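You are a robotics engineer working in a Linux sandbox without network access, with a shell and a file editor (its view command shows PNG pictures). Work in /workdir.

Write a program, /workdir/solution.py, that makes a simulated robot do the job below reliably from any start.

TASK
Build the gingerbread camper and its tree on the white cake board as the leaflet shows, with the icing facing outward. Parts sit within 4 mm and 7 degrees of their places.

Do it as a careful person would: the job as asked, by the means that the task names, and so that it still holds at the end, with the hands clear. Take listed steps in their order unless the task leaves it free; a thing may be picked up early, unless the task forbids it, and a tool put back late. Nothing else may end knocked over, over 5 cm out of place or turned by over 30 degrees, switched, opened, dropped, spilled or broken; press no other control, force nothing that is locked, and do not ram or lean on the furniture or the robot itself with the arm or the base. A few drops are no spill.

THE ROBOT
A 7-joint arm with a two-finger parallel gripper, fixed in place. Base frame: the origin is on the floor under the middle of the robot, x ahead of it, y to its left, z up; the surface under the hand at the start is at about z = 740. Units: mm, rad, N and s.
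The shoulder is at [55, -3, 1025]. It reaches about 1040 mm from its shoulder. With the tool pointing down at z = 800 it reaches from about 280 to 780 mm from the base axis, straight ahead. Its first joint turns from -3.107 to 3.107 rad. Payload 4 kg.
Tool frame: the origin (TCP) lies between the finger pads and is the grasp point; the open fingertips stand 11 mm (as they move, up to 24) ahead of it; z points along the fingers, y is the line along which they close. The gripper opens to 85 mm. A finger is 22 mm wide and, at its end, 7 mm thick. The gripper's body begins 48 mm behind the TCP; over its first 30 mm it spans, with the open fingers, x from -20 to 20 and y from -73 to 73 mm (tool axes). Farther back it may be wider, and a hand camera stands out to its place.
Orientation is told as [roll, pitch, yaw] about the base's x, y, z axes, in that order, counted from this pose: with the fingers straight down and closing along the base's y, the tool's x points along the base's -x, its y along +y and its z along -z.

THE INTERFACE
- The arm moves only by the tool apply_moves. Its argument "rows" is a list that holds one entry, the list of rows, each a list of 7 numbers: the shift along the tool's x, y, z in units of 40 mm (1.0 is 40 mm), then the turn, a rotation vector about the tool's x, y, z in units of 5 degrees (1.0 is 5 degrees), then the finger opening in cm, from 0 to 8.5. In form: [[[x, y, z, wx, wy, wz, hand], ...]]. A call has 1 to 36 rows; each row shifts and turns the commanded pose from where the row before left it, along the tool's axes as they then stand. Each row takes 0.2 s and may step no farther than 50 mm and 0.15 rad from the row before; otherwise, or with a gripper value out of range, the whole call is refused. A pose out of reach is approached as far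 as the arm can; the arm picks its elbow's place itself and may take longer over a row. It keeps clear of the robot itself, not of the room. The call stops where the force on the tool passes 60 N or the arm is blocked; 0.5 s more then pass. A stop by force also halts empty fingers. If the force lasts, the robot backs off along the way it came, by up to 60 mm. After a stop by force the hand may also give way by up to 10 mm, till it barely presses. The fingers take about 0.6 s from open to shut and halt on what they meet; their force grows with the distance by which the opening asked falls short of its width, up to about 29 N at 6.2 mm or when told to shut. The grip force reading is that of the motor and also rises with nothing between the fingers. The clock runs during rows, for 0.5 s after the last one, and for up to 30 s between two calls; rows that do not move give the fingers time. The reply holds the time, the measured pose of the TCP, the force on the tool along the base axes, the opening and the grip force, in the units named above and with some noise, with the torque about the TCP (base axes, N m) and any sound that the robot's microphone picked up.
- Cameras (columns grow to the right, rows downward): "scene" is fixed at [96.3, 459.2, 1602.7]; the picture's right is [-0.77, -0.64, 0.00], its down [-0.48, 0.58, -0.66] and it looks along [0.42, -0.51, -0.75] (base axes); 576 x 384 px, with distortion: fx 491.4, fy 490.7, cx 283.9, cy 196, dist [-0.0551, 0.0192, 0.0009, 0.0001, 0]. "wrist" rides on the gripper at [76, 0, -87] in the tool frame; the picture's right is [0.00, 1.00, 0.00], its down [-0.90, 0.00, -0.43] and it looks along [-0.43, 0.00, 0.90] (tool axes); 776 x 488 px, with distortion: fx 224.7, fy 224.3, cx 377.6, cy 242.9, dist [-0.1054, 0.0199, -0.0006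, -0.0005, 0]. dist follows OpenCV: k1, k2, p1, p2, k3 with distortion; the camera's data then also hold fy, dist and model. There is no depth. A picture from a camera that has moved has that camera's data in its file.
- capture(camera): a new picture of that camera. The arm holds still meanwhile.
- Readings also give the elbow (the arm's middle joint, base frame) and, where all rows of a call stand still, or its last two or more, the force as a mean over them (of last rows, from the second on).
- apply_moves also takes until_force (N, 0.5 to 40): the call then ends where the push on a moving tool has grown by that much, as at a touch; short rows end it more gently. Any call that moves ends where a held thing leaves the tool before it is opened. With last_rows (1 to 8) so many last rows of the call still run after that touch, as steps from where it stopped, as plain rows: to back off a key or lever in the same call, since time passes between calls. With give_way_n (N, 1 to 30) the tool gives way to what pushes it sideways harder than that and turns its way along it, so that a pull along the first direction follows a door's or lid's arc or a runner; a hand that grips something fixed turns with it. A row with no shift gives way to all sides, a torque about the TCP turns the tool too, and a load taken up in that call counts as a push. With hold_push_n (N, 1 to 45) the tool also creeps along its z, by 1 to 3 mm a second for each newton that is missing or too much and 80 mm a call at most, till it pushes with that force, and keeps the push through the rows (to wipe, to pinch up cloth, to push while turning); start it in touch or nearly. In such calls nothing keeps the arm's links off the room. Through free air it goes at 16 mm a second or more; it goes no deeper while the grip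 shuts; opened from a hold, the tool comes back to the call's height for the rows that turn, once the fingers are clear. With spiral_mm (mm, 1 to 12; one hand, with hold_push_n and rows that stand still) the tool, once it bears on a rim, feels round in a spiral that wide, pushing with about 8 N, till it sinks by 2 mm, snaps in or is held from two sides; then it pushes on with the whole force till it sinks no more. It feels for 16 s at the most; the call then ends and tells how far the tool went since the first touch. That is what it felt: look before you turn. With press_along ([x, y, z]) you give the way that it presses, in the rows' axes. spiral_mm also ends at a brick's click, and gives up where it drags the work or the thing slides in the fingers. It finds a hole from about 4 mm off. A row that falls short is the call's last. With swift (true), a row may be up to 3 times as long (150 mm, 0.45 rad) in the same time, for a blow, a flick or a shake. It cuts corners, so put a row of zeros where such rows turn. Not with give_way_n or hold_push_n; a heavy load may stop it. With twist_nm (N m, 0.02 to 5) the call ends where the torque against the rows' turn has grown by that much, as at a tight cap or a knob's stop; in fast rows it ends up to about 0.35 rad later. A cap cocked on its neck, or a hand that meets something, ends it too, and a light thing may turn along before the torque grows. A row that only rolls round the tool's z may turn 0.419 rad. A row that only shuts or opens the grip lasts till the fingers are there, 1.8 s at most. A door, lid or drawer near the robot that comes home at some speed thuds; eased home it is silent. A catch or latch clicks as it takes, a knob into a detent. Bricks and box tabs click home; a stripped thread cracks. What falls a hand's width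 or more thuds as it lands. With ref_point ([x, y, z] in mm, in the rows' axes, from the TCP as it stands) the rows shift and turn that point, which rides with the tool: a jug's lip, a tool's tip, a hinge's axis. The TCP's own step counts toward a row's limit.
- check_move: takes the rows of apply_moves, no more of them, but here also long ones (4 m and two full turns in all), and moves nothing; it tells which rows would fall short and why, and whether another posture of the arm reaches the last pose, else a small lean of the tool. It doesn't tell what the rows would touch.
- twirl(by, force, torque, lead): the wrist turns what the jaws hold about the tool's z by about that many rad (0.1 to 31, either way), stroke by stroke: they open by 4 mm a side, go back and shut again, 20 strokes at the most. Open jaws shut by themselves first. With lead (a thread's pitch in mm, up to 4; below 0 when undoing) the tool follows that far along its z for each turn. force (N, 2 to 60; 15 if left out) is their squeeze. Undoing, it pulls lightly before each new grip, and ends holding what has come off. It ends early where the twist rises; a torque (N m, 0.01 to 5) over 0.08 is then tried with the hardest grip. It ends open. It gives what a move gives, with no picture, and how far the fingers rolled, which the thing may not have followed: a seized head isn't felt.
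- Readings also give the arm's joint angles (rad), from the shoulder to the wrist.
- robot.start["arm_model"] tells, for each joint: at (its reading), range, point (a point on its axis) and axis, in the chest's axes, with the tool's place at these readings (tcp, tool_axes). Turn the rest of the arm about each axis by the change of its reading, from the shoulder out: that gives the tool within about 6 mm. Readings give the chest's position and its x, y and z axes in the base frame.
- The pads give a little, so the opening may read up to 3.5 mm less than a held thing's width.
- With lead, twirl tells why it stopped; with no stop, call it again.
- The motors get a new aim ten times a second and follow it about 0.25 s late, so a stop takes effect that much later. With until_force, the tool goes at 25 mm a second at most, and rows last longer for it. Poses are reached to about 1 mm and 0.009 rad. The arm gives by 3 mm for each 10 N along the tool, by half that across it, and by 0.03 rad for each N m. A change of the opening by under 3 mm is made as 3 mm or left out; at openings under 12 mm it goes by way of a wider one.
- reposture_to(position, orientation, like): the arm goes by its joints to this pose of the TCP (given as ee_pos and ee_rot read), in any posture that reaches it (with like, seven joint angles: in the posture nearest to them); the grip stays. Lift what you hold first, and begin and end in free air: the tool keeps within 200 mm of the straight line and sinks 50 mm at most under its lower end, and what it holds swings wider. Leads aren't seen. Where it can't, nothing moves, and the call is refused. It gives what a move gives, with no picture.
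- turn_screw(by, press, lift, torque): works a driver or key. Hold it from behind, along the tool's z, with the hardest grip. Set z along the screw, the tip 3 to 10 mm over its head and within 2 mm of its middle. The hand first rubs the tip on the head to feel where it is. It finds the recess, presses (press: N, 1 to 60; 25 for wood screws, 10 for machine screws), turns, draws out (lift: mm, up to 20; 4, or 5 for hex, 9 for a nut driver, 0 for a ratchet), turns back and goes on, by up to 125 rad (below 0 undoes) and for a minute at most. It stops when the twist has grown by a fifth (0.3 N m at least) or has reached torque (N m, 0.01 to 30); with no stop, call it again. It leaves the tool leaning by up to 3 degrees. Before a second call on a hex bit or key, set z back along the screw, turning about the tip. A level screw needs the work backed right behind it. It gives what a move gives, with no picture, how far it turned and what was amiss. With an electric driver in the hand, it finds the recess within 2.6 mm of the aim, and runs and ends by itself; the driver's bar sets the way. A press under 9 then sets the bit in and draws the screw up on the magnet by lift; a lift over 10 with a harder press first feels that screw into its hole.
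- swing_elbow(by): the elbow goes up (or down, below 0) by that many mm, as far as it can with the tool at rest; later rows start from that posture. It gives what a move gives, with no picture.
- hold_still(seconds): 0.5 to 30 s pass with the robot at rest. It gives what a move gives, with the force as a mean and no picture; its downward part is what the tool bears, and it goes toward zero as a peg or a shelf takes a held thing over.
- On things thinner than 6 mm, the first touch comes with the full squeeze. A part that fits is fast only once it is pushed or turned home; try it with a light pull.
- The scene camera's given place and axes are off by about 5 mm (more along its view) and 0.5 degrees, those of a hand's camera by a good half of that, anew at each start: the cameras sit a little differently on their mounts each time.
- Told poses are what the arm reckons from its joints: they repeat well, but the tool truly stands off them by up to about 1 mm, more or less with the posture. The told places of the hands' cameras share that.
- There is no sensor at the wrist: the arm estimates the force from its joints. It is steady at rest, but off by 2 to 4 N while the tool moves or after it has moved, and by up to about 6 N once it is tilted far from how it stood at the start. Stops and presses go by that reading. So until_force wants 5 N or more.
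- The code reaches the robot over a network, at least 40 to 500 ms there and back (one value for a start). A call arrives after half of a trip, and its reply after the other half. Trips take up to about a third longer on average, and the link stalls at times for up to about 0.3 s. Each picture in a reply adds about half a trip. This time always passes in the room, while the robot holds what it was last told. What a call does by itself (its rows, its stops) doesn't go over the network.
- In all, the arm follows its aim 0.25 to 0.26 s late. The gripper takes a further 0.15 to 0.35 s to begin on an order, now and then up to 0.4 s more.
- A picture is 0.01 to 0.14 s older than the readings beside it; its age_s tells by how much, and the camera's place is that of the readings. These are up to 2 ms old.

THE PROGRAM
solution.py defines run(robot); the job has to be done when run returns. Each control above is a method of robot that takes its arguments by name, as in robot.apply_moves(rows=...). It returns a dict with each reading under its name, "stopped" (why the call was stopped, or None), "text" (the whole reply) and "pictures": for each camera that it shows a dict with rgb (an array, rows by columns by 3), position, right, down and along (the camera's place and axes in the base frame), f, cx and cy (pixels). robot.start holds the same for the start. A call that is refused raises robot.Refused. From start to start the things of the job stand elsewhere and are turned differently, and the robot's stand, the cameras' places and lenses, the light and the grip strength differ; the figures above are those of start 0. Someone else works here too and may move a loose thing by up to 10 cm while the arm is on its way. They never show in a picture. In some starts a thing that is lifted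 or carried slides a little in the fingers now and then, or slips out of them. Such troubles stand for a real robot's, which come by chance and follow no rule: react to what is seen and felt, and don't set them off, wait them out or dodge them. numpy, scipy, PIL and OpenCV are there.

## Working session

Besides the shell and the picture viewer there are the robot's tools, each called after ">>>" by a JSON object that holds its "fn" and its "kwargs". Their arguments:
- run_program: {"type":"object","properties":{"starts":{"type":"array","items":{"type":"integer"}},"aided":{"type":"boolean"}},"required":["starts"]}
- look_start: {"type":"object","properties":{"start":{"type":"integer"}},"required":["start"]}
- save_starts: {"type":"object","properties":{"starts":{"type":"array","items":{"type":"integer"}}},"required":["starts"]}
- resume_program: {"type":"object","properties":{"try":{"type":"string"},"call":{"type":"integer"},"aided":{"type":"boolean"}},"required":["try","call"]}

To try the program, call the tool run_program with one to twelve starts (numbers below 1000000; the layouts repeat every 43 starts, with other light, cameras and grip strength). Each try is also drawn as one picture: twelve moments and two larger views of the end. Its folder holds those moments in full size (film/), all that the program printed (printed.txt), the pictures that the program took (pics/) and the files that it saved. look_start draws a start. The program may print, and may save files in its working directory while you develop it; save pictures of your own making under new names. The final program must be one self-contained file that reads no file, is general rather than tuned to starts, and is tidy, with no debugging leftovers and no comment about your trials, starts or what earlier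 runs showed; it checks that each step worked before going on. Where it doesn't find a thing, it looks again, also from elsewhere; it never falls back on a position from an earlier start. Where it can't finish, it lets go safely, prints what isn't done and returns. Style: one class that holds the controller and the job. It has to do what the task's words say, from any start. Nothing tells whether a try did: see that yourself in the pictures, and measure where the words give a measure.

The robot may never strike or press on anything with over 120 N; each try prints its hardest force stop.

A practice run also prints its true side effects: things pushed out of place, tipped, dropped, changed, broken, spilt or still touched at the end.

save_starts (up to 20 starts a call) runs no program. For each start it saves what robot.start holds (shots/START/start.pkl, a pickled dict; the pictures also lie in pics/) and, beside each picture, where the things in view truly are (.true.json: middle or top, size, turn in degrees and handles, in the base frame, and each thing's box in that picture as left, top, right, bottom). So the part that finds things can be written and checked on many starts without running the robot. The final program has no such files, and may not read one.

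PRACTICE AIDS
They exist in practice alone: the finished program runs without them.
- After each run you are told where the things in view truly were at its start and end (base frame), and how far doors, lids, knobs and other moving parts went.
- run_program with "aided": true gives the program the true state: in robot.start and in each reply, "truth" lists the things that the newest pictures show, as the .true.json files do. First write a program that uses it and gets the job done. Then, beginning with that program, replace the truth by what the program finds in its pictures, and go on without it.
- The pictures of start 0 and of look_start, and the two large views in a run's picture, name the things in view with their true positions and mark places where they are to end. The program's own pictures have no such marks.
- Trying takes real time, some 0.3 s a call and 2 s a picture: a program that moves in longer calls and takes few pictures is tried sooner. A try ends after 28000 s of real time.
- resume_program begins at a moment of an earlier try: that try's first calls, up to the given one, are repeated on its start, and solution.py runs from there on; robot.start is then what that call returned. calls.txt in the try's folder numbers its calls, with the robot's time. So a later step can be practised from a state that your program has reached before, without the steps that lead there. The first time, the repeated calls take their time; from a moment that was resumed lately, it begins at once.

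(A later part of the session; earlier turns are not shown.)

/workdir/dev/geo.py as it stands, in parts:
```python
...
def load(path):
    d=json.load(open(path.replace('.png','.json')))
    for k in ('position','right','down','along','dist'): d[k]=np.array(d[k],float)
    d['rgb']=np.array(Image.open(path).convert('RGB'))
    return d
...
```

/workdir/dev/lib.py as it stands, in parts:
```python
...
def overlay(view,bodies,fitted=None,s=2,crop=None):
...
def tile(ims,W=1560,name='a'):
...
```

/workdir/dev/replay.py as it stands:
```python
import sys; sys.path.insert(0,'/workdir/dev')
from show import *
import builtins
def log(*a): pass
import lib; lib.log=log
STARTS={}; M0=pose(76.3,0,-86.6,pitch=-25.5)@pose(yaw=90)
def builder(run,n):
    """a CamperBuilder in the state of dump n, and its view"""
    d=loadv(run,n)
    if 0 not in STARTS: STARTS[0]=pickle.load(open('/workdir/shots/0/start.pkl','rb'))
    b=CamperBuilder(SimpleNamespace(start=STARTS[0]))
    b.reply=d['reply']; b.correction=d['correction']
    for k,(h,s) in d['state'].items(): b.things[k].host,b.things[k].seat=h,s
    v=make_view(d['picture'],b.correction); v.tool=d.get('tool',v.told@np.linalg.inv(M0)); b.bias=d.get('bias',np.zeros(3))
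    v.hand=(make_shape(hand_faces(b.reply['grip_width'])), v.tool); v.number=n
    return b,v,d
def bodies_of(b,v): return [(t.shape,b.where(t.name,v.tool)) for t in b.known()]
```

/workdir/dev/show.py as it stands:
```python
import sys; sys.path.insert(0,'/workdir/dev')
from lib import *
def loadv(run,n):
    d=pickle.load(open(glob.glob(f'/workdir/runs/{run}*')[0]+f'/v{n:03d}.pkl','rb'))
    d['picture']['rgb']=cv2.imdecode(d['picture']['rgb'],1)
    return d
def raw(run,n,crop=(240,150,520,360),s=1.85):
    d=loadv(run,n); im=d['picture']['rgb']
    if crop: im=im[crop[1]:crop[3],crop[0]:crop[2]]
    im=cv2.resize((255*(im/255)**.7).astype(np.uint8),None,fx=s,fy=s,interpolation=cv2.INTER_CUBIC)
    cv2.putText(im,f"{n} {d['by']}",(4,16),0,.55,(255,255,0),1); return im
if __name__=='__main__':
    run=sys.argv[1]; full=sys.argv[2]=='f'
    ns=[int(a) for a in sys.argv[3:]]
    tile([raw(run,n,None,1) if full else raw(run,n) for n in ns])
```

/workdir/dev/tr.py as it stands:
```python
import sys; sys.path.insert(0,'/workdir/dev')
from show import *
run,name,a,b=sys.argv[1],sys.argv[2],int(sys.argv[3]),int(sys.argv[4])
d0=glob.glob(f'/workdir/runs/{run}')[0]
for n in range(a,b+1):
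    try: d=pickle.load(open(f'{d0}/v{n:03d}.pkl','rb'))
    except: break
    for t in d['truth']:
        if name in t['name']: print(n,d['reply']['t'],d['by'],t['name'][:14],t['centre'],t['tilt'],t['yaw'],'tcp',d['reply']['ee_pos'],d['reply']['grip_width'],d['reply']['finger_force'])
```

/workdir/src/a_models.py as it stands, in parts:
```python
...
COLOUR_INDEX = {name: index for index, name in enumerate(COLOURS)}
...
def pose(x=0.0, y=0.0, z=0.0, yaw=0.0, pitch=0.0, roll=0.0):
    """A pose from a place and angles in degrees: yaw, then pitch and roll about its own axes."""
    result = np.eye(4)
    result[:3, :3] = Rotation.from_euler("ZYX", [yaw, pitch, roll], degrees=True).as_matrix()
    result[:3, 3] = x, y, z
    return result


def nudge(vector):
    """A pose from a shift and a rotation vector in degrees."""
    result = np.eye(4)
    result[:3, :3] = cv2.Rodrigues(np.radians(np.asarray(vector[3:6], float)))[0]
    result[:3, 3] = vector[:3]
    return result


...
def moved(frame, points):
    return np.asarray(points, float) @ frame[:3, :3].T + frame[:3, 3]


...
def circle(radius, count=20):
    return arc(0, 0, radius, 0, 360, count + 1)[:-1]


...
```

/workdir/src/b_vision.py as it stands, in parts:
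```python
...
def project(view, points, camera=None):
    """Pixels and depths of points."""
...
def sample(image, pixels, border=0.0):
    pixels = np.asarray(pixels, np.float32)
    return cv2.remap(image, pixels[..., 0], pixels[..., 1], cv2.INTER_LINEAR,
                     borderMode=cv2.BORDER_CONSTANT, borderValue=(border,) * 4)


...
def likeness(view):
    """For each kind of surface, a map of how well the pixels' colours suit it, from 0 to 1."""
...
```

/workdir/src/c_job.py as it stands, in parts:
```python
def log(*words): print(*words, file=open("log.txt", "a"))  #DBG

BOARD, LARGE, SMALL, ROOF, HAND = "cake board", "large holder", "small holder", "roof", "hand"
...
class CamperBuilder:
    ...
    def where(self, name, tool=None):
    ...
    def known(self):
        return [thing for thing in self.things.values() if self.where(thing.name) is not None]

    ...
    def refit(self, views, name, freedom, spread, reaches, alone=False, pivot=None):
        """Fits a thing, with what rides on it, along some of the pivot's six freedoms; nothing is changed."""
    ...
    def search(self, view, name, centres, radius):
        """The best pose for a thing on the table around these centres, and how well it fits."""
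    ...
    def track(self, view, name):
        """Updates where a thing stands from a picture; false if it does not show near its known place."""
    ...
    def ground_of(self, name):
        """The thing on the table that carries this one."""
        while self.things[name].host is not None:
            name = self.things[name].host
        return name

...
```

```bash
cd /workdir; python3 dev/tr.py 025_start17 yellow 64 80; grep -n -A45 "STEP yellow" runs/025_start17/log.txt | cut -c1-170
```

```text
64 328.0 place yellow gumdrop [148.0, -506.0, 772.0] 0 -145.0 tcp [400.9, -375.5, 876.8] 26.0 6.8
65 331.4 place yellow gumdrop [148.0, -506.0, 772.0] 0 -145.0 tcp [402.0, -375.2, 912.6] 39.6 0.1
66 335.4 pick yellow gumdrop [198.0, -506.0, 772.0] 0 -144.0 tcp [147.7, -506.6, 827.7] 30.8 0.1
67 340.3 locate yellow gumdrop [220.0, -512.0, 767.0] 51 -146.0 tcp [88.1, -516.0, 933.7] 30.8 0.1
68 345.1 pick yellow gumdrop [220.0, -512.0, 767.0] 51 -146.0 tcp [215.0, -512.9, 827.2] 30.8 0.0
69 348.6 pick yellow gumdrop [220.0, -512.0, 767.0] 51 -146.0 tcp [216.5, -513.6, 792.5] 30.8 0.0
70 366.3 pick yellow gumdrop [217.0, -514.0, 767.0] 45 -147.0 tcp [216.5, -513.3, 827.1] 30.8 0.1
71 372.2 pick yellow gumdrop [217.0, -514.0, 767.0] 45 -147.0 tcp [217.3, -513.4, 792.3] 30.8 0.1
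72 385.7 pick yellow gumdrop [218.0, -514.0, 767.0] 45 -147.0 tcp [217.1, -513.6, 792.2] 15.6 2.0
73 388.0 pick yellow gumdrop [217.0, -515.0, 785.0] 45 -147.0 tcp [216.9, -514.0, 810.4] 15.6 2.2
74 392.2 place yellow gumdrop [457.0, -381.0, 884.0] 45 -145.0 tcp [456.6, -380.4, 909.5] 15.6 2.4
75 393.6 place yellow gumdrop [455.0, -381.0, 864.0] 48 -145.0 tcp [454.6, -380.7, 889.1] 15.6 2.1
76 402.5 place yellow gumdrop [454.0, -380.0, 863.0] 45 -152.0 tcp [453.7, -380.4, 879.8] 16.8 6.6
77 406.3 place yellow gumdrop [458.0, -384.0, 862.0] 69 -151.0 tcp [454.7, -380.5, 911.5] 31.3 0.0
78 410.8 pick yellow gumdrop [458.0, -384.0, 862.0] 69 -151.0 tcp [193.5, -475.3, 824.1] 31.3 0.0
79 416.6 pick yellow gumdrop [458.0, -384.0, 862.0] 69 -151.0 tcp [193.6, -475.6, 792.7] 31.3 0.0
80 423.2 pick yellow gumdrop [458.0, -384.0, 862.0] 69 -151.0 tcp [193.5, -475.5, 792.6] 16.3 2.9
135:STEP yellow gumdrop 331.4
136-   plan yellow gumdrop: cost 0.1 heading 60 pitch 0 lean 0 goal 9 stretch -215 -161
137-   v66 fit small holder: [ 0.32 -0.29 -0.06] +-[0.07 0.06 0.06] share 0.65 n 284 colour 0.86 area 57474
138-   v66 fit yellow gumdrop: [-0.23  0.24] +-[0.57 0.41] share 0.22 n 13 colour 0.49 area 552
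139-   v67 fit small holder: [-0.34  0.1  -0.02] +-[0.09 0.1  0.08] share 0.76 n 417 colour 0.85 area 25209
140-   v67 fit small holder: [-0.01 -0.01  0.  ] +-[0.1  0.1  0.09] share 0.76 n 397 colour 0.85 area 25214
141-   v67 fit yellow gumdrop: [-1. -1.] +-[0.79 0.73] share 0.11 n 6 colour 0.45 area 234
142-   v67 fit yellow gumdrop: [-2.96 -0.09] +-[0.51 0.5 ] share 0.30 n 21 colour 0.89 area 315
143-   PICK FAILED
144-   plan yellow gumdrop: cost 0.1 heading 300 pitch 0 lean 0 goal 1 stretch -195 -161
145-   v68 fit small holder: [0.15 0.13 0.01] +-[0.08 0.06 0.06] share 0.72 n 333 colour 0.87 area 43028
146-   v68 fit yellow gumdrop: [ 2.25 -1.54] +-[0.41 0.38] share 0.36 n 21 colour 0.88 area 556
147-   v69 fit yellow gumdrop: [ 0.7  -0.45] +-[0.3  0.34] share 0.35 n 23 colour 0.75 area 893
148-   grip asked 15.85 gap 15.6 force 0.0 [-2.2, -1.9, -0.4]
149-   grip asked 15.48 gap 15.6 force 0.0 [-2.1, -2.0, -0.2]
150-   grip asked 15.38 gap 15.6 force 0.0 [-2.5, -2.0, -0.5]
151-   grip asked 15.30 gap 15.6 force 0.1 [-2.2, -2.2, -0.5]
152-   grip asked 15.25 gap 15.6 force 0.1 [-2.2, -2.1, -0.6]
153-   grip asked 15.25 gap 15.6 force 0.0 [-2.2, -2.0, -0.6]
154-   PICK FAILED
155-   plan yellow gumdrop: cost 0.1 heading 300 pitch 0 lean 0 goal 1 stretch -193 -161
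156-   v70 fit small holder: [ 0.1  -0.13  0.01] +-[0.08 0.06 0.06] share 0.73 n 345 colour 0.88 area 42347
157-   v70 fit yellow gumdrop: [0.97 0.56] +-[0.49 0.39] share 0.27 n 19 colour 0.84 area 566
158-   v71 fit yellow gumdrop: [-0.87 -0.48] +-[0.37 0.31] share 0.27 n 20 colour 0.78 area 901
159-   grip asked 15.85 gap 15.6 force 0.5 [-1.8, 0.1, 0.1]
160-   grip asked 15.48 gap 15.6 force 0.0 [-1.9, 0.0, 0.3]
161-   grip asked 15.38 gap 15.6 force 0.1 [-1.9, 0.0, 0.1]
162-   grip asked 15.30 gap 15.6 force 0.0 [-1.9, -0.2, 0.0]
163-   grip asked 15.25 gap 15.6 force 2.0 [-1.9, 0.1, 0.0]
164-   closed 15.6 2.0 [-1.9, 0.1, 0.0] [ 0.14  0.72  0.09 -0.11  0.23  0.1 ]
165-   v72 fit yellow gumdrop: [0.85 0.04 0.28 0.94] +-[1.57 0.42 2.55 2.95] share 0.26 n 7 colour 0.65 area 854
166-   lifted 15.6 2.2 [-2.7, 0.9, -0.3]
167-   v73 fit yellow gumdrop: [-1.77  0.1  -1.65  0.77] +-[1.7  0.42 2.4  3.  ] share 0.25 n 11 colour 0.59 area 878
168-   v74 fit cake board: [-0.68 -0.32  0.06] +-[0.08 0.06 0.05] share 0.78 n 755 colour 0.84 area 35453
169-   v74 fit roof: [-0.02 -0.45 -0.05] +-[0.09 0.08 0.1 ] share 0.82 n 399 colour 0.75 area 11301
170-   v74 fit yellow gumdrop: [-0.03  0.05 -0.03  0.74] +-[1.53 0.36 2.37 3.02] share 0.45 n 13 colour 0.61 area 858
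171-   v75 fit cake board: [-0.32 -0.03 -0.05] +-[0.07 0.05 0.04] share 0.77 n 738 colour 0.83 area 41219
172-   v75 fit roof: [-0.09 -0.24  0.05] +-[0.08 0.09 0.1 ] share 0.79 n 374 colour 0.72 area 12140
173-   v75 fit yellow gumdrop: [-0.11  0.01  0.26 -0.63] +-[1.55 0.37 2.49 2.5 ] share 0.44 n 12 colour 0.61 area 844
174-   lag [ 0.8 -0.1 -3.1 -0.2  0.2 -0. ] [] [-0.922, 0.73, -0.278, 1.356, 0.213, 1.082, -0.412]
175-   lag [ 1.5  0.2 -5.1  0.   0.4 -0. ] [] [-0.927, 0.73, -0.279, 1.361, 0.208, 1.077, -0.407]
176-   v76 fit yellow gumdrop: [-0.96  0.05 -0.78 -0.48] +-[1.76 0.28 2.17 3.74] share 0.35 n 14 colour 0.66 area 844
177-   seated [-0.88  0.74 -1.4 ] [-3.1, 1.9, 6.9] 16.8 6.6
178-   lag [-0.5 -0.4  4.7  0.1 -0.3 -0. ] [] [-0.923, 0.7, -0.279, 1.316, 0.192, 1.157, -0.394]
179-   v77 fit yellow gumdrop: [ 2.19  1.85  0.72 -0.7  -0.64  0.01] +-[0.66 1.47 2.58 2.48 2.17 2.74] share 0.40 n 23 colour 0.88 area 588
180-STEP green gumdrop 406.3
```

```bash
cd /workdir; for r in 025_start0 025_start12 026_start12 025_start17 026_start18 026_start19 034_start55; do echo == $r; python3 - <<P
import sys; sys.path.insert(0,'/workdir/dev')
import glob,pickle,numpy as np
last={}
for f in sorted(glob.glob('/workdir/runs/$r/v[0-9]*.pkl')):
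    d=pickle.load(open(f,'rb'))
    held=[k for k,(h,s) in d['state'].items() if h=='hand']
    for t in d['truth'] or []:
        if any(k in t['name'] for k in ('gumdrop','roof','board','holder')):
            k=t['name']; c=np.array(t['centre'])
            if k in last and np.linalg.norm(c-last[k])>3 and not any(h.split()[0] in k for h in held): print(f[-8:-4],d['by'],round(d['reply']['t']),k,last[k],'->',c,t['tilt'],held)
            last[k]=c
P
done 2>&1 | cut -c1-150 | head -70
```

```text
== 025_start0
== 025_start12
v065 place 334 roof cookie [ 319. -472.  855.] -> [ 319. -471.  852.] 6 []
== 026_start12
v074 pick 377 green gumdrop [ 121. -508.  772.] -> [  94. -570.  772.] 0 []
== 025_start17
v066 pick 335 yellow gumdrop [ 148. -506.  772.] -> [ 198. -506.  772.] 0 []
v067 locate 340 yellow gumdrop [ 198. -506.  772.] -> [ 220. -512.  767.] 51 []
v070 pick 366 yellow gumdrop [ 220. -512.  767.] -> [ 217. -514.  767.] 45 []
v077 place 406 yellow gumdrop [ 454. -380.  863.] -> [ 458. -384.  862.] 69 []
== 026_start18
v058 pick 348 roof cookie [ 305. -836.  751.] -> [ 277. -880.  751.] 0 []
== 026_start19
v058 pick 306 roof cookie [ 251. -836.  751.] -> [ 194. -800.  751.] 0 []
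v059 locate 311 roof cookie [ 194. -800.  751.] -> [ 178. -790.  751.] 0 []
== 034_start55
v014 place 83 slotted cake board [ 296. -442.  751.] -> [ 297. -489.  751.] 0 ['first wheel']
v015 find 90 slotted cake board [ 297. -489.  751.] -> [ 298. -512.  751.] 0 ['first wheel']
```

```bash
cd /workdir; cat > tmp/g3.py <<'P'
import sys,time; sys.path.insert(0,'/workdir/dev')
from replay import *
def test(run,ns,name):
    vs=[builder(run,n)[1] for n in ns]
    b,v,d=builder(run,ns[-1])
    part=b.things[name]; start=b.where(name); part.host=None
    centre=moved(start,[0,0,8])
    out=[];t0=time.time()
    for tilt,az in [(0,0)]+[(t,a) for t in (45,90) for a in range(0,360,60)]:
        part.seat=pose(*centre,az,tilt)@pose(z=-8)
        fit=b.refit(vs,name,[0,1,2,3,4],[4,4,4,15,15],[8,6,4,3,2,2],pivot=part.seat@pose(z=8))
        ax=fit.seat[:3,2]
        out.append((fit.share*fit.colour,fit.share,fit.count,np.degrees(np.arccos(ax[2])),np.degrees(np.arctan2(ax[1],ax[0])),moved(fit.seat,[0,0,9.7]),tilt,az,fit.seat))
    out.sort(key=lambda o:-o[0])
    for o in out[:6]: print(np.round(o[:5],2),o[5].round(1),o[6:8])
    print(time.time()-t0,[ (t['centre'],t['tilt']) for t in d['truth'] if name.split()[0] in t['name']])
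    part.seat=out[0][-1]; ims=[]
    for v in vs:
        bod=bodies_of(b,v); k=[i for i,t in enumerate(b.known()) if t.name==name]
        c=project(v,moved(bod[k[0]][1],[[0,0,10]]))[0][0].round().astype(int)
        ims.append(overlay(v,bod,k,4,(c[0]-32,c[1]-32,c[0]+32,c[1]+32)))
    return ims
ims=test('025_start17',(67,68,69),'yellow gumdrop')+test('025_start17',(70,71),'yellow gumdrop')+test('026_start12',(75,76,77),'green gumdrop')
tile(ims)
P
python3 tmp/g3.py
```

```text
[  0.71   0.89 112.    57.24 124.81] [ 217.1 -510.5  764.1] (45, 120)
[  0.7    0.87 104.    52.82 -44.91] [ 220.5 -513.1  766.4] (90, 300)
[  0.7    0.86 101.    51.88 -43.83] [ 220.6 -513.2  766.7] (45, 300)
[  0.69   0.85 100.    50.76 -43.03] [ 220.6 -513.1  766.8] (45, 0)
[  0.64   0.77  77.    30.55 -91.54] [ 217.8 -513.4  770.3] (45, 240)
[  0.61   0.79  93.    57.59 149.81] [ 217.7 -510.3  764.6] (45, 180)
4.377800703048706 [([220.0, -512.0, 767.0], 51)]
[  0.92   1.    34.    29.31 -63.4 ] [ 216.  -515.4  769.8] (0, 0)
[  0.75   0.84  69.    43.18 -64.77] [ 216.1 -516.8  767.8] (45, 300)
[  0.65   0.78  61.    66.08 122.03] [ 214.8 -513.6  765. ] (45, 120)
[  0.56   0.69  52.    93.31 118.24] [ 214.6 -513.4  765.2] (90, 120)
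[ 0.51  0.68 63.   51.86 -8.64] [ 221.1 -513.3  768.8] (45, 0)
[  0.5    0.66  57.    91.15 167.32] [ 216.5 -514.6  767.8] (90, 180)
2.843494415283203 [([217.0, -514.0, 767.0], 45)]
[  0.77   1.   125.     0.84 -20.79] [  94.7 -570.4  772.6] (45, 0)
[   0.77    1.    125.      0.39 -132.09] [  94.7 -570.4  772.5] (0, 0)
[  0.72   0.96 121.     1.96 160.38] [  94.7 -570.4  772.6] (45, 180)
[  0.68   0.87 110.    10.08 104.17] [  94.6 -568.2  770.1] (45, 120)
[  0.61   0.76  97.    63.4  -87.98] [  94.8 -572.7  768.1] (90, 300)
[  0.6    0.75  95.    60.34 -89.41] [  94.8 -573.1  768.8] (45, 240)
3.3876144886016846 [([94.0, -570.0, 772.0], 0)]
```

View /workdir/tmp/a.png

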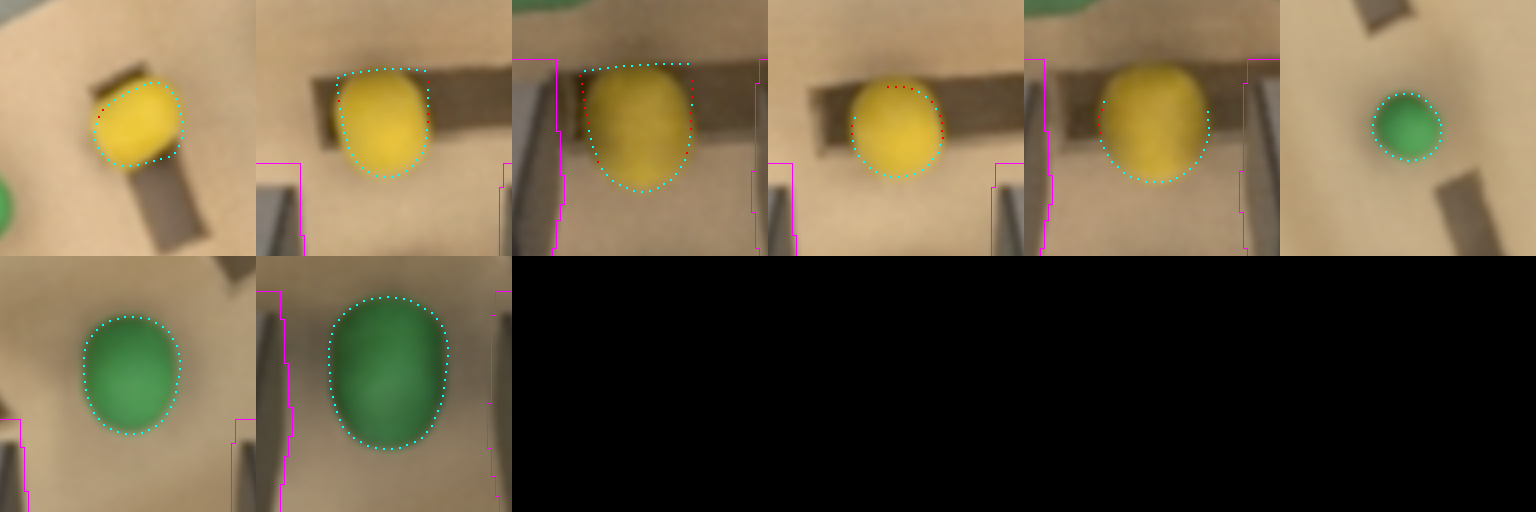

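```bash
cd /workdir; cat > tmp/g4.py <<'P'
import sys,time; sys.path.insert(0,'/workdir/dev')
from replay import *
from scipy.optimize import least_squares
WAYS=circle(1,24)
def silhouette(view,colour,centre):
    pixel,depth=project(view,centre)
    radius=10*view.matrix[0,0]/depth
    grid=np.stack(np.meshgrid(*[np.linspace(-2.2,2.2,89)*radius]*2),axis=-1)
    rgb=sample(view.image,grid+pixel)
    suits=sample(likeness(view)[COLOUR_INDEX[colour]],grid+pixel)
    near=np.linalg.norm(grid,axis=-1)<1.3*radius
    core=np.median(rgb[near&(suits>0.6*suits[near].max())],axis=0)
    tint=rgb/(np.linalg.norm(rgb,axis=-1,keepdims=True)+1e-6)
    off=np.linalg.norm(tint-core/np.linalg.norm(core),axis=-1)
    limit=0.5*np.percentile(off[np.linalg.norm(grid,axis=-1)>1.6*radius],30)
    mask=(off<limit)&(rgb.sum(axis=-1)>0.4*core.sum())
    mask=cv2.morphologyEx(mask.astype(np.uint8),cv2.MORPH_OPEN,np.ones((5,5)))
    n,lab=cv2.connectedComponents(mask)
    k=np.bincount(lab[near&(mask>0)]).argmax()
    pts=(grid+pixel)[lab==k]
    im=cv2.resize((255*(rgb/255)**.7).astype(np.uint8),None,fx=2,fy=2); m=cv2.resize((lab==k).astype(np.uint8),None,fx=2,fy=2,interpolation=0)
    im[cv2.dilate(m,np.ones((3,3)))>m]=(255,0,255)
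    return (pts@WAYS.T).max(axis=0),im
def test(run,ns,name):
    vs=[builder(run,n)[1] for n in ns]
    b,v,d=builder(run,ns[-1])
    part=b.things[name]; start=b.where(name)
    centre=moved(start,[0,0,8]); pts=np.unique(part.shape.corners.round(3),axis=0)
    S=[silhouette(v,name.split()[0],centre) for v in vs]
    out=[];t0=time.time()
    for tilt,az in [(0,0)]+[(t,a) for t in (50,100) for a in range(0,360,60)]:
        base=pose(*centre,az,tilt)
        def seat(x): return base@nudge([*x[:5],0])@pose(z=-8)
        def res(x):
            P=moved(seat(x),pts)
            return np.concatenate([(project(v,P)[0]@WAYS.T).max(axis=0)+x[5]-s[0] for v,s in zip(vs,S)]+[[3*x[5]]])
        r=least_squares(res,np.zeros(6),loss='soft_l1',f_scale=0.7,x_scale=[1,1,1,6,6,1],max_nfev=30)
        ax=seat(r.x)[:3,2]
        out.append((r.cost/len(vs),np.degrees(np.arccos(ax[2])),np.degrees(np.arctan2(ax[1],ax[0])),r.x[5],moved(seat(r.x),[0,0,9.7])))
    out.sort(key=lambda o:o[0]); last=None
    for o in out:
        if last is None or o[0]-last>.3: print(np.round(o[:4],2),o[4].round(1))
        last=o[0]
    print(time.time()-t0,[ (t['centre'],t['tilt']) for t in d['truth'] if name.split()[0] in t['name']])
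    return [s[1] for s in S]
ims=test('025_start17',(67,68,69),'yellow gumdrop')+test('025_start17',(70,71),'yellow gumdrop')+test('026_start12',(75,76,77),'green gumdrop')+test('025_start17',(77,83,84),'yellow gumdrop')+test('025_start17',(86,87),'red gumdrop')+test('034_start53',(66,67),'yellow gumdrop')+test('034_start50',(66,67),'yellow gumdrop')
tile(ims)
P
python3 tmp/g4.py
```

```text
[  4.5   46.93 -55.66   0.53] [ 219.8 -514.1  766.7]
[  4.9   20.99 -73.91   1.05] [ 218.7 -513.7  770.1]
[  5.33 131.98 117.99   0.24] [ 217.  -509.9  765.1]
[  5.68 152.75  97.74   0.92] [ 218.5 -509.7  760.5]
[ 13.12  55.29 134.37  -0.15] [ 216.8 -510.1  764.5]
0.40478515625 [([220.0, -512.0, 767.0], 51)]
[  2.52 131.97 123.05   0.16] [ 212.9 -510.5  761.4]
[  3.25 154.82 141.39   0.85] [ 212.1 -511.1  755.5]
[  3.74  20.2  -62.14   1.12] [ 214.8 -513.3  765.1]
[  9.61  45.01 124.03  -0.6 ] [ 211.9 -508.5  757.5]
[13.37 83.18 -3.06 -0.45] [ 214.8 -508.5  753.9]
0.3366689682006836 [([217.0, -514.0, 767.0], 45)]
[  1.34   1.09 -63.15  -0.82] [  94.7 -570.6  772.9]
[   6.25  173.97 -168.9    -0.61] [  94.3 -570.   763.1]
[  7.54 104.66  85.02  -1.47] [  95.  -568.2  770.2]
0.3544738292694092 [([94.0, -570.0, 772.0], 0)]
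[ 1.1590e+01  1.1335e+02  1.1417e+02 -1.0000e-01] [ 454.5 -379.2  859.8]
[ 12.49  62.67 -67.27   0.09] [ 457.6 -385.1  861.7]
[  13.97    7.36 -175.65   -0.31] [ 455.7 -382.5  864.7]
0.34947943687438965 [([457.0, -385.0, 862.0], 69)]
[  0.75   4.24 -81.52  -0.16] [ 102.1 -538.4  773.3]
[  4.01  58.4  -87.68  -0.45] [ 102.2 -542.6  772.7]
[ 20.8  120.11   4.39  -1.  ] [ 104.6 -536.8  765.9]
0.2021024227142334 [([103.0, -537.0, 772.0], 0)]
[  1.28   0.97 -26.57   0.08] [ -25.7 -546.   772.6]
[ 3.580e+00  6.217e+01 -9.809e+01 -9.000e-02] [ -26.4 -550.3  771.8]
[  4.75 111.97  80.8   -0.39] [ -25.4 -544.3  771. ]
[6.8700e+00 1.7297e+02 1.5391e+02 1.0000e-02] [ -26.5 -548.2  767.6]
[ 22.81 109.62   7.97  -0.2 ] [ -22.7 -543.5  763.6]
0.28716373443603516 [([-26.0, -546.0, 772.0], 0)]
[1.14 0.94 6.36 0.06] [  39.4 -532.2  771.4]
[ 4.600e+00  6.611e+01 -9.341e+01 -9.000e-02] [  39.1 -536.6  770.4]
[  5.04 107.74  84.41  -0.34] [  39.5 -530.6  770. ]
[7.0500e+00 1.7282e+02 1.6889e+02 3.0000e-02] [  38.7 -534.1  765.9]
[ 22.5  101.8    2.43  -0.17] [  41.7 -529.7  763.3]
0.24684357643127441 [([40.0, -533.0, 772.0], 0)]
```

View /workdir/tmp/a.png

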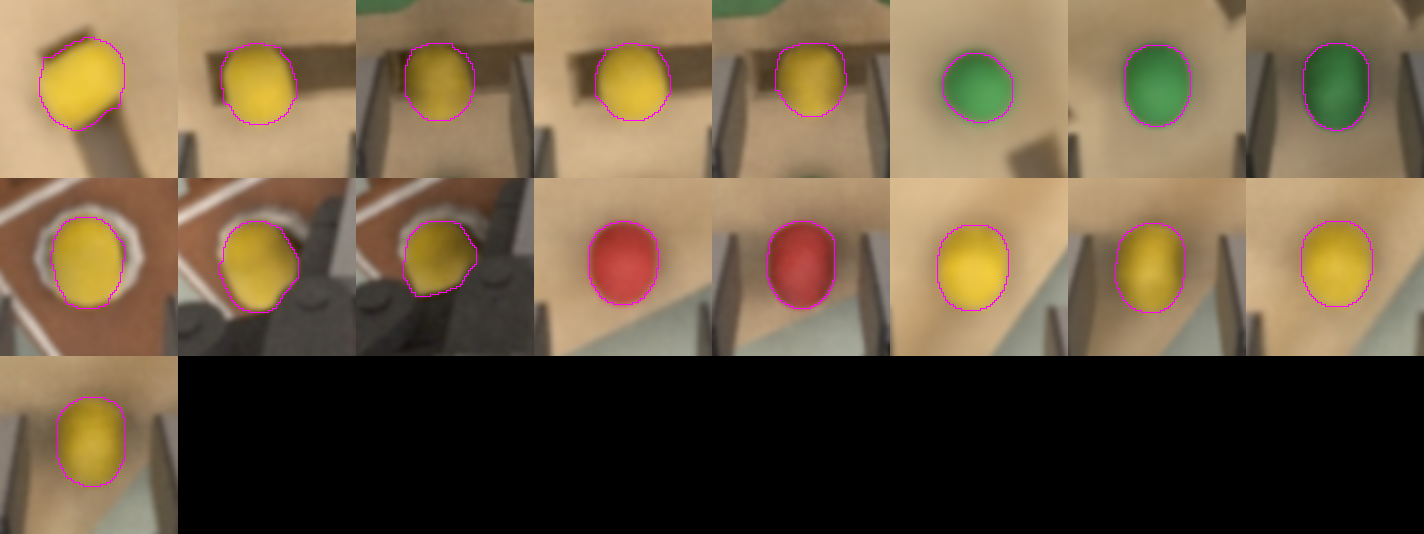

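```bash
cd /workdir; cat > dev/grips.py <<'P'
import glob,re,sys,collections,numpy as np
D=collections.defaultdict(list)
for f in sum([glob.glob(f'/workdir/runs/{r}/log.txt') for r in sys.argv[1:]],[]):
    step=''
    for l in open(f):
        if l.startswith('STEP'): step=l.split()[-2] if 'gum' not in l else 'gum '+l.split()[1]
        m=re.search(r'grip asked (\S+) gap (\S+) force (\S+)',l)
        if m: D[step,round(float(m[1]),1)].append((float(m[2]),float(m[3])))
for k in sorted(D):
    a=np.array(D[k]); g=collections.Counter(a[:,0])
    print(k,len(a),'F pct',np.percentile(a[:,1],[0,10,25,50,75,90,100]).round(1).tolist(),'gaps',{float(x):g[x] for x in sorted(g)})
P
python3 dev/grips.py '025_*' '026_*' '034_*'; grep -A14 "STEP green" runs/034_start45/log.txt | cut -c1-130;  grep -A9 "STEP green" runs/034_start49/log.txt | cut -c1-130
```

```text
('gum green', 15.2) 21 F pct [0.0, 0.0, 0.0, 0.1, 1.9, 2.1, 2.4] gaps {15.6: 14, 16.1: 1, 16.3: 2, 16.4: 2, 16.5: 2}
('gum green', 15.3) 16 F pct [0.0, 0.0, 0.1, 1.7, 2.3, 2.6, 2.9] gaps {15.6: 7, 16.1: 1, 16.3: 3, 16.4: 2, 16.5: 3}
('gum green', 15.4) 21 F pct [0.0, 0.1, 0.1, 1.5, 2.0, 2.9, 3.0] gaps {15.6: 7, 16.3: 5, 16.4: 5, 16.5: 4}
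('gum green', 15.5) 39 F pct [0.0, 0.1, 1.3, 2.3, 2.8, 3.1, 20.8] gaps {15.5: 1, 15.6: 6, 16.1: 3, 16.3: 13, 16.4: 9, 16.5: 7}
('gum green', 15.8) 39 F pct [0.0, 0.0, 0.6, 1.0, 1.4, 1.7, 2.1] gaps {15.6: 6, 16.1: 2, 16.3: 12, 16.4: 8, 16.5: 4, 16.6: 1, 16.7: 2, 16.8: 4}
('gum red', 15.2) 9 F pct [1.4, 1.5, 1.8, 1.9, 2.1, 2.2, 2.2] gaps {16.3: 3, 16.4: 2, 16.5: 4}
('gum red', 15.3) 10 F pct [1.3, 1.5, 1.6, 1.9, 2.5, 2.6, 3.0] gaps {16.3: 4, 16.4: 3, 16.5: 3}
('gum red', 15.4) 20 F pct [1.7, 1.9, 2.1, 2.4, 2.8, 2.9, 3.3] gaps {16.3: 10, 16.4: 5, 16.5: 5}
('gum red', 15.5) 30 F pct [1.3, 1.6, 1.8, 2.2, 2.6, 2.8, 3.2] gaps {16.3: 13, 16.4: 10, 16.5: 7}
('gum red', 15.8) 30 F pct [0.3, 0.5, 0.7, 1.0, 1.4, 1.6, 2.3] gaps {16.3: 12, 16.4: 10, 16.5: 6, 16.6: 1, 16.8: 1}
('gum yellow', 15.2) 10 F pct [0.0, 0.1, 1.9, 2.1, 2.2, 2.3, 2.7] gaps {15.6: 3, 16.3: 3, 16.4: 2, 16.5: 2}
('gum yellow', 15.3) 12 F pct [0.0, 0.2, 1.6, 2.2, 2.4, 2.6, 2.8] gaps {15.6: 2, 16.3: 4, 16.4: 2, 16.5: 4}
('gum yellow', 15.4) 19 F pct [0.0, 1.2, 2.0, 2.1, 2.8, 3.2, 3.6] gaps {15.6: 2, 16.3: 6, 16.4: 6, 16.5: 5}
('gum yellow', 15.5) 33 F pct [0.0, 1.5, 2.0, 2.3, 2.7, 3.2, 3.5] gaps {15.6: 2, 16.3: 12, 16.4: 11, 16.5: 8}
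('gum yellow', 15.8) 33 F pct [0.0, 1.0, 1.3, 1.5, 1.9, 2.2, 2.4] gaps {15.6: 2, 16.3: 12, 16.4: 11, 16.5: 8}
('roof', 24.0) 1 F pct [3.8, 3.8, 3.8, 3.8, 3.8, 3.8, 3.8] gaps {26.0: 1}
('roof', 24.2) 25 F pct [2.9, 3.9, 4.5, 5.5, 6.6, 7.1, 7.4] gaps {25.8: 1, 25.9: 5, 26.0: 13, 26.1: 6}
('roof', 25.6) 25 F pct [0.0, 0.1, 0.2, 0.4, 0.6, 0.8, 1.1] gaps {25.8: 1, 25.9: 5, 26.0: 13, 26.1: 6}
('roof', 32.0) 1 F pct [4.8, 4.8, 4.8, 4.8, 4.8, 4.8, 4.8] gaps {33.9: 1}
('roof', 32.2) 10 F pct [3.7, 3.8, 4.1, 5.8, 7.0, 7.6, 7.6] gaps {33.9: 3, 34.0: 6, 34.1: 1}
('roof', 33.5) 10 F pct [0.0, 0.1, 0.2, 0.4, 0.6, 0.7, 0.8] gaps {33.9: 3, 34.0: 6, 34.1: 1}
('side', 6.0) 21 F pct [1.3, 1.7, 1.9, 2.0, 2.5, 3.4, 3.9] gaps {6.7: 5, 6.8: 7, 6.9: 8, 7.3: 1}
('side', 6.1) 24 F pct [1.3, 1.9, 2.0, 2.4, 3.1, 3.4, 3.7] gaps {6.7: 2, 6.8: 8, 6.9: 5, 7.0: 1, 7.1: 1, 7.2: 5, 7.3: 2}
('side', 6.2) 24 F pct [0.0, 0.1, 0.2, 0.4, 1.7, 2.2, 2.4] gaps {6.7: 1, 6.8: 4, 6.9: 2, 7.0: 1, 7.1: 3, 7.2: 8, 7.3: 5}
('side', 6.5) 64 F pct [0.0, 0.0, 1.9, 3.1, 3.7, 4.2, 4.8] gaps {6.6: 1, 6.7: 5, 6.8: 7, 6.9: 4, 7.0: 5, 7.1: 6, 7.2: 22, 7.3: 4, 7.5: 2, 7.6: 6, 7.7: 2}
('tree', 6.0) 19 F pct [1.0, 1.5, 1.8, 2.0, 2.1, 2.2, 2.9] gaps {6.7: 4, 6.8: 3, 6.9: 12}
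('tree', 6.1) 13 F pct [1.4, 1.6, 2.0, 2.2, 2.4, 2.5, 3.0] gaps {6.7: 3, 6.8: 3, 6.9: 7}
('tree', 6.2) 22 F pct [1.6, 1.8, 1.9, 2.2, 2.9, 3.3, 4.0] gaps {6.6: 1, 6.7: 4, 6.8: 4, 6.9: 7, 7.0: 2, 7.1: 1, 7.2: 3}
('tree', 6.5) 60 F pct [0.4, 1.4, 2.1, 2.7, 3.7, 4.2, 5.0] gaps {6.6: 1, 6.7: 4, 6.8: 10, 6.9: 9, 7.0: 6, 7.1: 6, 7.2: 19, 7.3: 5}
('wall', 6.0) 23 F pct [1.4, 1.8, 2.2, 2.3, 2.9, 3.8, 4.2] gaps {6.6: 1, 6.7: 5, 6.8: 11, 6.9: 6}
('wall', 6.1) 35 F pct [1.1, 1.5, 2.1, 2.7, 3.0, 3.2, 4.2] gaps {6.6: 1, 6.7: 6, 6.8: 16, 6.9: 9, 7.1: 1, 7.2: 1, 7.3: 1}
('wall', 6.2) 39 F pct [0.0, 0.0, 0.1, 0.4, 1.0, 2.4, 3.2] gaps {6.7: 7, 6.8: 15, 6.9: 6, 7.0: 1, 7.1: 3, 7.2: 4, 7.3: 3}
('wall', 6.5) 64 F pct [0.0, 0.0, 0.0, 0.2, 3.2, 4.2, 4.9] gaps {6.6: 1, 6.7: 1, 6.8: 5, 6.9: 5, 7.0: 6, 7.1: 6, 7.2: 24, 7.3: 5, 7.4: 1, 7.5: 4, 7.6: 4, 7.7: 1, 7.8: 1}
('wheel', 42.5) 11 F pct [1.4, 1.7, 1.8, 2.0, 2.1, 2.3, 8.4] gaps {44.0: 6, 44.1: 5}
('wheel', 42.6) 13 F pct [1.7, 1.9, 2.0, 2.1, 2.3, 2.7, 3.1] gaps {44.0: 8, 44.1: 5}
('wheel', 42.7) 22 F pct [1.7, 1.8, 2.0, 2.2, 2.6, 2.8, 3.3] gaps {44.0: 11, 44.1: 7, 44.2: 4}
('wheel', 42.9) 63 F pct [1.0, 1.7, 2.3, 2.6, 3.2, 3.5, 4.3] gaps {43.9: 20, 44.0: 21, 44.1: 18, 44.2: 4}
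('wheel', 43.5) 64 F pct [0.1, 0.3, 0.6, 1.0, 1.7, 1.9, 2.9] gaps {43.9: 20, 44.0: 22, 44.1: 18, 44.2: 4}
STEP green gumdrop 392.6
   plan green gumdrop: cost 0.0 heading 60 pitch 0 lean 0 goal 1 stretch -185 -93
   v74 fit small holder: [ 0.05 -0.01  0.13] +-[0.08 0.07 0.06] share 0.78 n 294 colour 0.86 area 63314
   v74 fit green gumdrop: [-0.31 -0.06] +-[0.24 0.25] share 0.67 n 35 colour 0.82 area 579
   v75 fit green gumdrop: [-0.15 -0.11] +-[0.21 0.26] share 0.73 n 36 colour 0.79 area 919
   grip asked 15.85 gap 16.7 force 0.4 [1.4, 1.3, -1.2]
   grip asked 15.48 gap 16.1 force 7.1 [1.5, 1.3, -1.3]
   closed 16.1 7.1 [1.5, 1.3, -1.3] [ 0.18  0.03  0.09 -0.17 -0.    0.03]
   v76 fit green gumdrop: [-0.49  0.03  1.36 -2.33] +-[1.48 0.33 1.95 2.64] share 0.68 n 17 colour 0.55 area 829
   stopped: stopped in row 1: the held thing left the tool; the commanded pose is now the measured one [ 0.  -0.  16.8 -0.2 -0.   
   lifted 15.6 0.0 [1.3, 1.3, -1.3]
   v77 fit green gumdrop: [ 0.29  0.03  1.83 -3.22] +-[1.38 0.31 1.89 2.26] share 0.67 n 21 colour 0.58 area 821
   LOST at lift
   PICK FAILED
   plan green gumdrop: cost 0.0 heading 60 pitch 0 lean 0 goal 1 stretch -186 -93
STEP green gumdrop 360.7
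   plan green gumdrop: cost 0.1 heading 60 pitch 0 lean 0 goal 0 stretch -251 -156
   v74 fit small holder: [-0.23  0.39  0.09] +-[0.08 0.08 0.06] share 0.74 n 284 colour 0.90 area 68959
   v74 fit green gumdrop: [-0.21 -0.3 ] +-[0.24 0.28] share 0.73 n 39 colour 0.84 area 635
   v75 fit green gumdrop: [0.14 0.16] +-[0.19 0.22] share 0.62 n 31 colour 0.80 area 1022
   grip asked 15.85 gap 16.7 force 1.0 [1.7, 0.1, -1.0]
   grip asked 15.48 gap 15.5 force 20.8 [1.8, 0.2, -1.0]
   closed 15.5 20.8 [1.8, 0.2, -1.0] [-0.01 -0.11  0.19  0.17 -0.   -0.31]
   v76 fit green gumdrop: [ 0.79 -0.04  0.53 -0.48] +-[1.75 0.38 2.22 3.52] share 0.53 n 13 colour 0.65 area 949
   stopped: stopped in row 2: the held thing left the tool; the commanded pose is now the measured one [-0.2  0.  14.7  0.2 -0.  -
```

```bash
cd /workdir; cat > tmp/h1.py <<'P'
import sys,time,collections; sys.path.insert(0,'/workdir/dev')
from replay import *
rng=np.random.default_rng(0)
R=collections.defaultdict(list)
def held_fit(b,v,part):
    return b.refit([v],part.name,[0,1,2,4],[5,0.5,1.5,1.0],[12,8,5,3,2],pivot=pose(z=15))
for run in ('034_start44','034_start46','034_start47','034_start50','034_start52','034_start53','026_start2','026_start3'):
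    ref={}
    for n in range(10,112):
        try: d=loadv(run,n)
        except Exception: break
        held=[k for k,(h,s) in d['state'].items() if h=='hand']
        if not held or held[0]=='roof': continue
        b,v,d=builder(run,n); part=b.things[held[0]]
        if b.ground_of(BOARD) and d['by']=='place': b.track(v,BOARD)
        def foot(seat): return seat[:3,3]
        if part.name not in ref:
            f=held_fit(b,v,part); ref[part.name]=f.seat; R[part.sort,'abs'].append((*(f.seat[:3,3]-part.seat[:3,3]),f.doubt[0],f.share)); continue
        for tag,p in (('still',np.zeros(6)),('x',[rng.choice([-1,1])*rng.uniform(3,7),0,0,0,0,0]),('z',[0,0,rng.uniform(3,7),0,0,0])):
            part.seat=nudge(p)@ref[part.name]
            f=held_fit(b,v,part)
            R[part.sort,tag].append((*(f.seat[:3,3]-ref[part.name][:3,3]),f.doubt[0],f.share))
for k in sorted(R):
    a=np.array(R[k]); print(k,len(a),'|x| pct50/80/95/100',np.percentile(np.abs(a[:,0]),[50,80,95,100]).round(1),'mean',a[:,:3].mean(0).round(1),'doubt',np.median(a[:,3]).round(1),'share',np.percentile(a[:,4],[5,50]).round(2))
P
time python3 tmp/h1.py; python3 - <<'P'
import pickle
s=pickle.load(open('/workdir/shots/0/start.pkl','rb')); print(s['arm_model']['range'])
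P
```

```text
('forked', 'abs') 8 |x| pct50/80/95/100 [0.9 1.2 1.3 1.3] mean [-0.9  0.1  0.2] doubt 0.9 share [0.57 0.6 ]
('forked', 'still') 32 |x| pct50/80/95/100 [0.1 0.3 0.4 1.4] mean [-0.1  0.  -0.1] doubt 0.9 share [0.67 0.84]
('forked', 'x') 32 |x| pct50/80/95/100 [0.1 0.3 2.4 6.7] mean [-0.4 -0.  -0.3] doubt 0.9 share [0.64 0.8 ]
('forked', 'z') 32 |x| pct50/80/95/100 [1.8 5.6 6.5 7.2] mean [-2.9 -0.   4.6] doubt 1.0 share [0.54 0.73]
('gumdrop', 'abs') 24 |x| pct50/80/95/100 [0.2 0.5 1.  1.5] mean [-0.2  0.1 -0.5] doubt 0.8 share [1. 1.]
('gumdrop', 'still') 96 |x| pct50/80/95/100 [0.2 0.5 1.3 5.2] mean [ 0.2  0.  -0. ] doubt 0.8 share [0.69 1.  ]
('gumdrop', 'x') 96 |x| pct50/80/95/100 [0.3 0.6 3.8 5.5] mean [ 0.4  0.  -0.1] doubt 0.8 share [0.55 1.  ]
('gumdrop', 'z') 96 |x| pct50/80/95/100 [3.1 4.1 5.1 6.8] mean [-3.   0.   4.5] doubt 0.9 share [0.53 0.9 ]
('pointed', 'abs') 8 |x| pct50/80/95/100 [0.3 0.6 0.6 0.6] mean [0.3 0.  0.1] doubt 1.3 share [0.39 0.44]
('pointed', 'still') 32 |x| pct50/80/95/100 [1.2 3.  3.9 4.2] mean [-0.   0.   0.1] doubt 1.0 share [0.5  0.91]
('pointed', 'x') 32 |x| pct50/80/95/100 [1.3 3.  4.2 7.6] mean [-0.6  0.   0.2] doubt 1.0 share [0.5  0.94]
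('pointed', 'z') 32 |x| pct50/80/95/100 [2.4 3.2 5.  5.4] mean [-1.8  0.   4.7] doubt 1.2 share [0.49 0.96]
('side', 'abs') 16 |x| pct50/80/95/100 [0.6 1.2 1.6 1.6] mean [-0.7  0.2  0.6] doubt 0.3 share [0.65 0.77]
('side', 'still') 64 |x| pct50/80/95/100 [0.4 0.8 1.3 2.2] mean [-0.4  0.   0.2] doubt 0.3 share [0.56 0.71]
('side', 'x') 64 |x| pct50/80/95/100 [ 0.5  1.3  6.5 10. ] mean [-0.5  0.   0.1] doubt 0.3 share [0.55 0.69]
('side', 'z') 64 |x| pct50/80/95/100 [0.5 1.1 1.9 3.3] mean [-0.3 -0.   3.8] doubt 0.4 share [0.62 0.73]
('wall', 'abs') 16 |x| pct50/80/95/100 [0.4 0.6 0.7 0.8] mean [-0.2  0.1  0.6] doubt 0.4 share [0.51 0.69]
('wall', 'still') 64 |x| pct50/80/95/100 [0.3 0.4 0.7 0.8] mean [-0.3  0.   0.2] doubt 0.4 share [0.68 0.89]
('wall', 'x') 64 |x| pct50/80/95/100 [0.3 0.4 0.7 0.8] mean [-0.3  0.   0.2] doubt 0.4 share [0.7  0.89]
('wall', 'z') 64 |x| pct50/80/95/100 [1.7 2.1 2.9 3.6] mean [-1.7 -0.   4.2] doubt 0.7 share [0.62 0.8 ]
('wheel', 'abs') 16 |x| pct50/80/95/100 [0.3 0.7 0.8 1.1] mean [-0.1  0.1 -0.1] doubt 0.9 share [0.86 0.88]
('wheel', 'still') 64 |x| pct50/80/95/100 [0.4 0.6 0.8 1.3] mean [-0.4  0.   0.3] doubt 0.5 share [0.82 0.88]
('wheel', 'x') 64 |x| pct50/80/95/100 [0.4 0.7 1.  6.5] mean [-0.4  0.   0.1] doubt 0.5 share [0.77 0.87]
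('wheel', 'z') 64 |x| pct50/80/95/100 [1.7 2.6 4.3 4.8] mean [-2.   0.   2.2] doubt 0.6 share [0.79 0.86]
[[-3.05433, 3.05433], [-2.19911, 2.19911], [-3.05433, 3.05433], [0.03491, 2.53073], [-3.05433, 3.05433], [-2.04204, 2.04204], [-3.05433, 3.05433]]
real	3m11.395s
user	3m6.745s
sys	0m2.785s
```

```bash
cd /workdir; cat > tmp/h2.py <<'P'
import glob,re,sys,collections,numpy as np
D=collections.defaultdict(list); S=collections.defaultdict(list); T=collections.defaultdict(list)
for f in sum([glob.glob(f'/workdir/runs/{r}/log.txt') for r in ('026_*','034_*')],[]):
    L=open(f).read().split('\n'); step=''
    for i,l in enumerate(L):
        if l.startswith('STEP'): step=l.split()[-2] if 'tree' not in l else l.split()[1]
        m=re.search(r'fit (cake board|\w+ holder|roof): \[([^\]]*)\] \+-\[([^\]]*)\] share (\S+) n (\d+) colour (\S+)',l)
        if m and len(m[2].split())==3: T[m[1],step].append([float(m[4]),float(m[6]),np.abs(np.array(m[2].split(),float)).max()])
        if l.strip().startswith('seated'):
            a=[float(x) for x in re.findall(r'-?\d+\.\d*(?:e-?\d+)?',l)]; S[step].append(a[:6])
            m=re.search(r'fit .*: \[([^\]]*)\] \+-.* share (\S+) n (\d+) colour (\S+) area (\d+)',L[i+1])
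            v=np.array(m[1].split(),float); D[step].append([np.abs(v[:3]).max(),np.abs(v[3:]).max(),float(m[2]),float(m[4]),float(m[5])])
for k in D:
    a=np.array(D[k]); s=np.array(S[k])
    print(k,len(a),'shift max',a[:,0].max().round(1),'turn max',a[:,1].max().round(1),'share min',a[:,2].min(),'colour min',a[:,3].min(),'area',a[:,4].min(),'| dz',np.percentile(s[:,2],[0,50,100]).round(1),'Fz',np.percentile(s[:,5],[0,50,100]).round(1))
for k in T:
    a=np.array(T[k]); print(k,len(a),'share',np.percentile(a[:,0],[0,5,50]).round(2),'colour',np.percentile(a[:,1],[0,5,50]).round(2),'move',np.percentile(a[:,2],[50,95,100]).round(1))
P
python3 tmp/h2.py
```

```text
wheel 48 shift max 1.3 turn max 1.6 share min 0.86 colour min 0.54 area 1618.0 | dz [-0.6 -0.1  0.5] Fz [-1.1  1.   4.4]
wall 48 shift max 2.0 turn max 1.0 share min 0.83 colour min 0.72 area 1125.0 | dz [-0.4  0.1  1. ] Fz [-1.8  1.   5. ]
side 48 shift max 2.5 turn max 1.9 share min 0.72 colour min 0.71 area 1993.0 | dz [-0.4 -0.   0.4] Fz [-1.3  0.7  3.7]
roof 25 shift max 1.3 turn max 1.1 share min 0.77 colour min 0.7 area 16177.0 | dz [-0.2  0.1  0.5] Fz [-1.6  0.4  3.6]
gumdrop 70 shift max 2.9 turn max 2.2 share min 0.35 colour min 0.8 area 501.0 | dz [-1.  0.  1.] Fz [-2.   0.8  4.3]
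forked 23 shift max 1.7 turn max 1.5 share min 0.81 colour min 0.66 area 808.0 | dz [-0.3  0.   0.3] Fz [-1.3  0.8  3.3]
pointed 23 shift max 1.9 turn max 0.9 share min 0.8 colour min 0.77 area 596.0 | dz [-0.3  0.   0.3] Fz [-1.   1.7  4.2]
('small holder', 'wheel') 48 share [0.8  0.81 0.84] colour [0.78 0.81 0.85] move [0.3 0.6 1. ]
('cake board', 'wheel') 97 share [0.19 0.86 0.95] colour [0.74 0.83 0.92] move [0.2 0.8 7.2]
('large holder', 'wall') 48 share [0.59 0.64 0.72] colour [0.54 0.56 0.68] move [0.5 0.8 1.3]
('cake board', 'wall') 96 share [0.81 0.86 0.92] colour [0.83 0.85 0.91] move [0.2 0.5 0.9]
('large holder', 'side') 48 share [0.74 0.83 0.91] colour [0.71 0.73 0.86] move [0.3 0.6 1.4]
('cake board', 'side') 96 share [0.74 0.77 0.89] colour [0.52 0.59 0.74] move [0.3 0.8 1.3]
('roof', 'roof') 30 share [0.05 0.05 0.84] colour [0.33 0.34 0.8 ] move [0.4 5.1 5.6]
('cake board', 'roof') 62 share [0.69 0.8  0.94] colour [0.6  0.65 0.86] move [0.3 0.9 1.6]
('small holder', 'gumdrop') 82 share [0.63 0.65 0.72] colour [0.8  0.84 0.89] move [0.2 0.6 1. ]
('cake board', 'gumdrop') 140 share [0.7  0.74 0.82] colour [0.66 0.73 0.82] move [0.2 0.6 0.9]
('roof', 'gumdrop') 140 share [0.63 0.67 0.75] colour [0.64 0.69 0.76] move [0.1 0.4 0.8]
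('small holder', 'forked') 23 share [0.83 0.83 0.85] colour [0.83 0.86 0.92] move [0.4 0.6 1. ]
('cake board', 'forked') 46 share [0.62 0.68 0.93] colour [0.72 0.74 0.83] move [0.3 0.8 1.9]
('small holder', 'pointed') 23 share [0.68 0.69 0.73] colour [0.84 0.86 0.91] move [0.4 0.7 0.9]
('cake board', 'pointed') 46 share [0.7  0.72 0.77] colour [0.68 0.72 0.78] move [0.3 0.7 1. ]
('large holder', 'roof') 3 share [0.85 0.86 0.98] colour [0.67 0.67 0.71] move [0.4 0.5 0.5]
```

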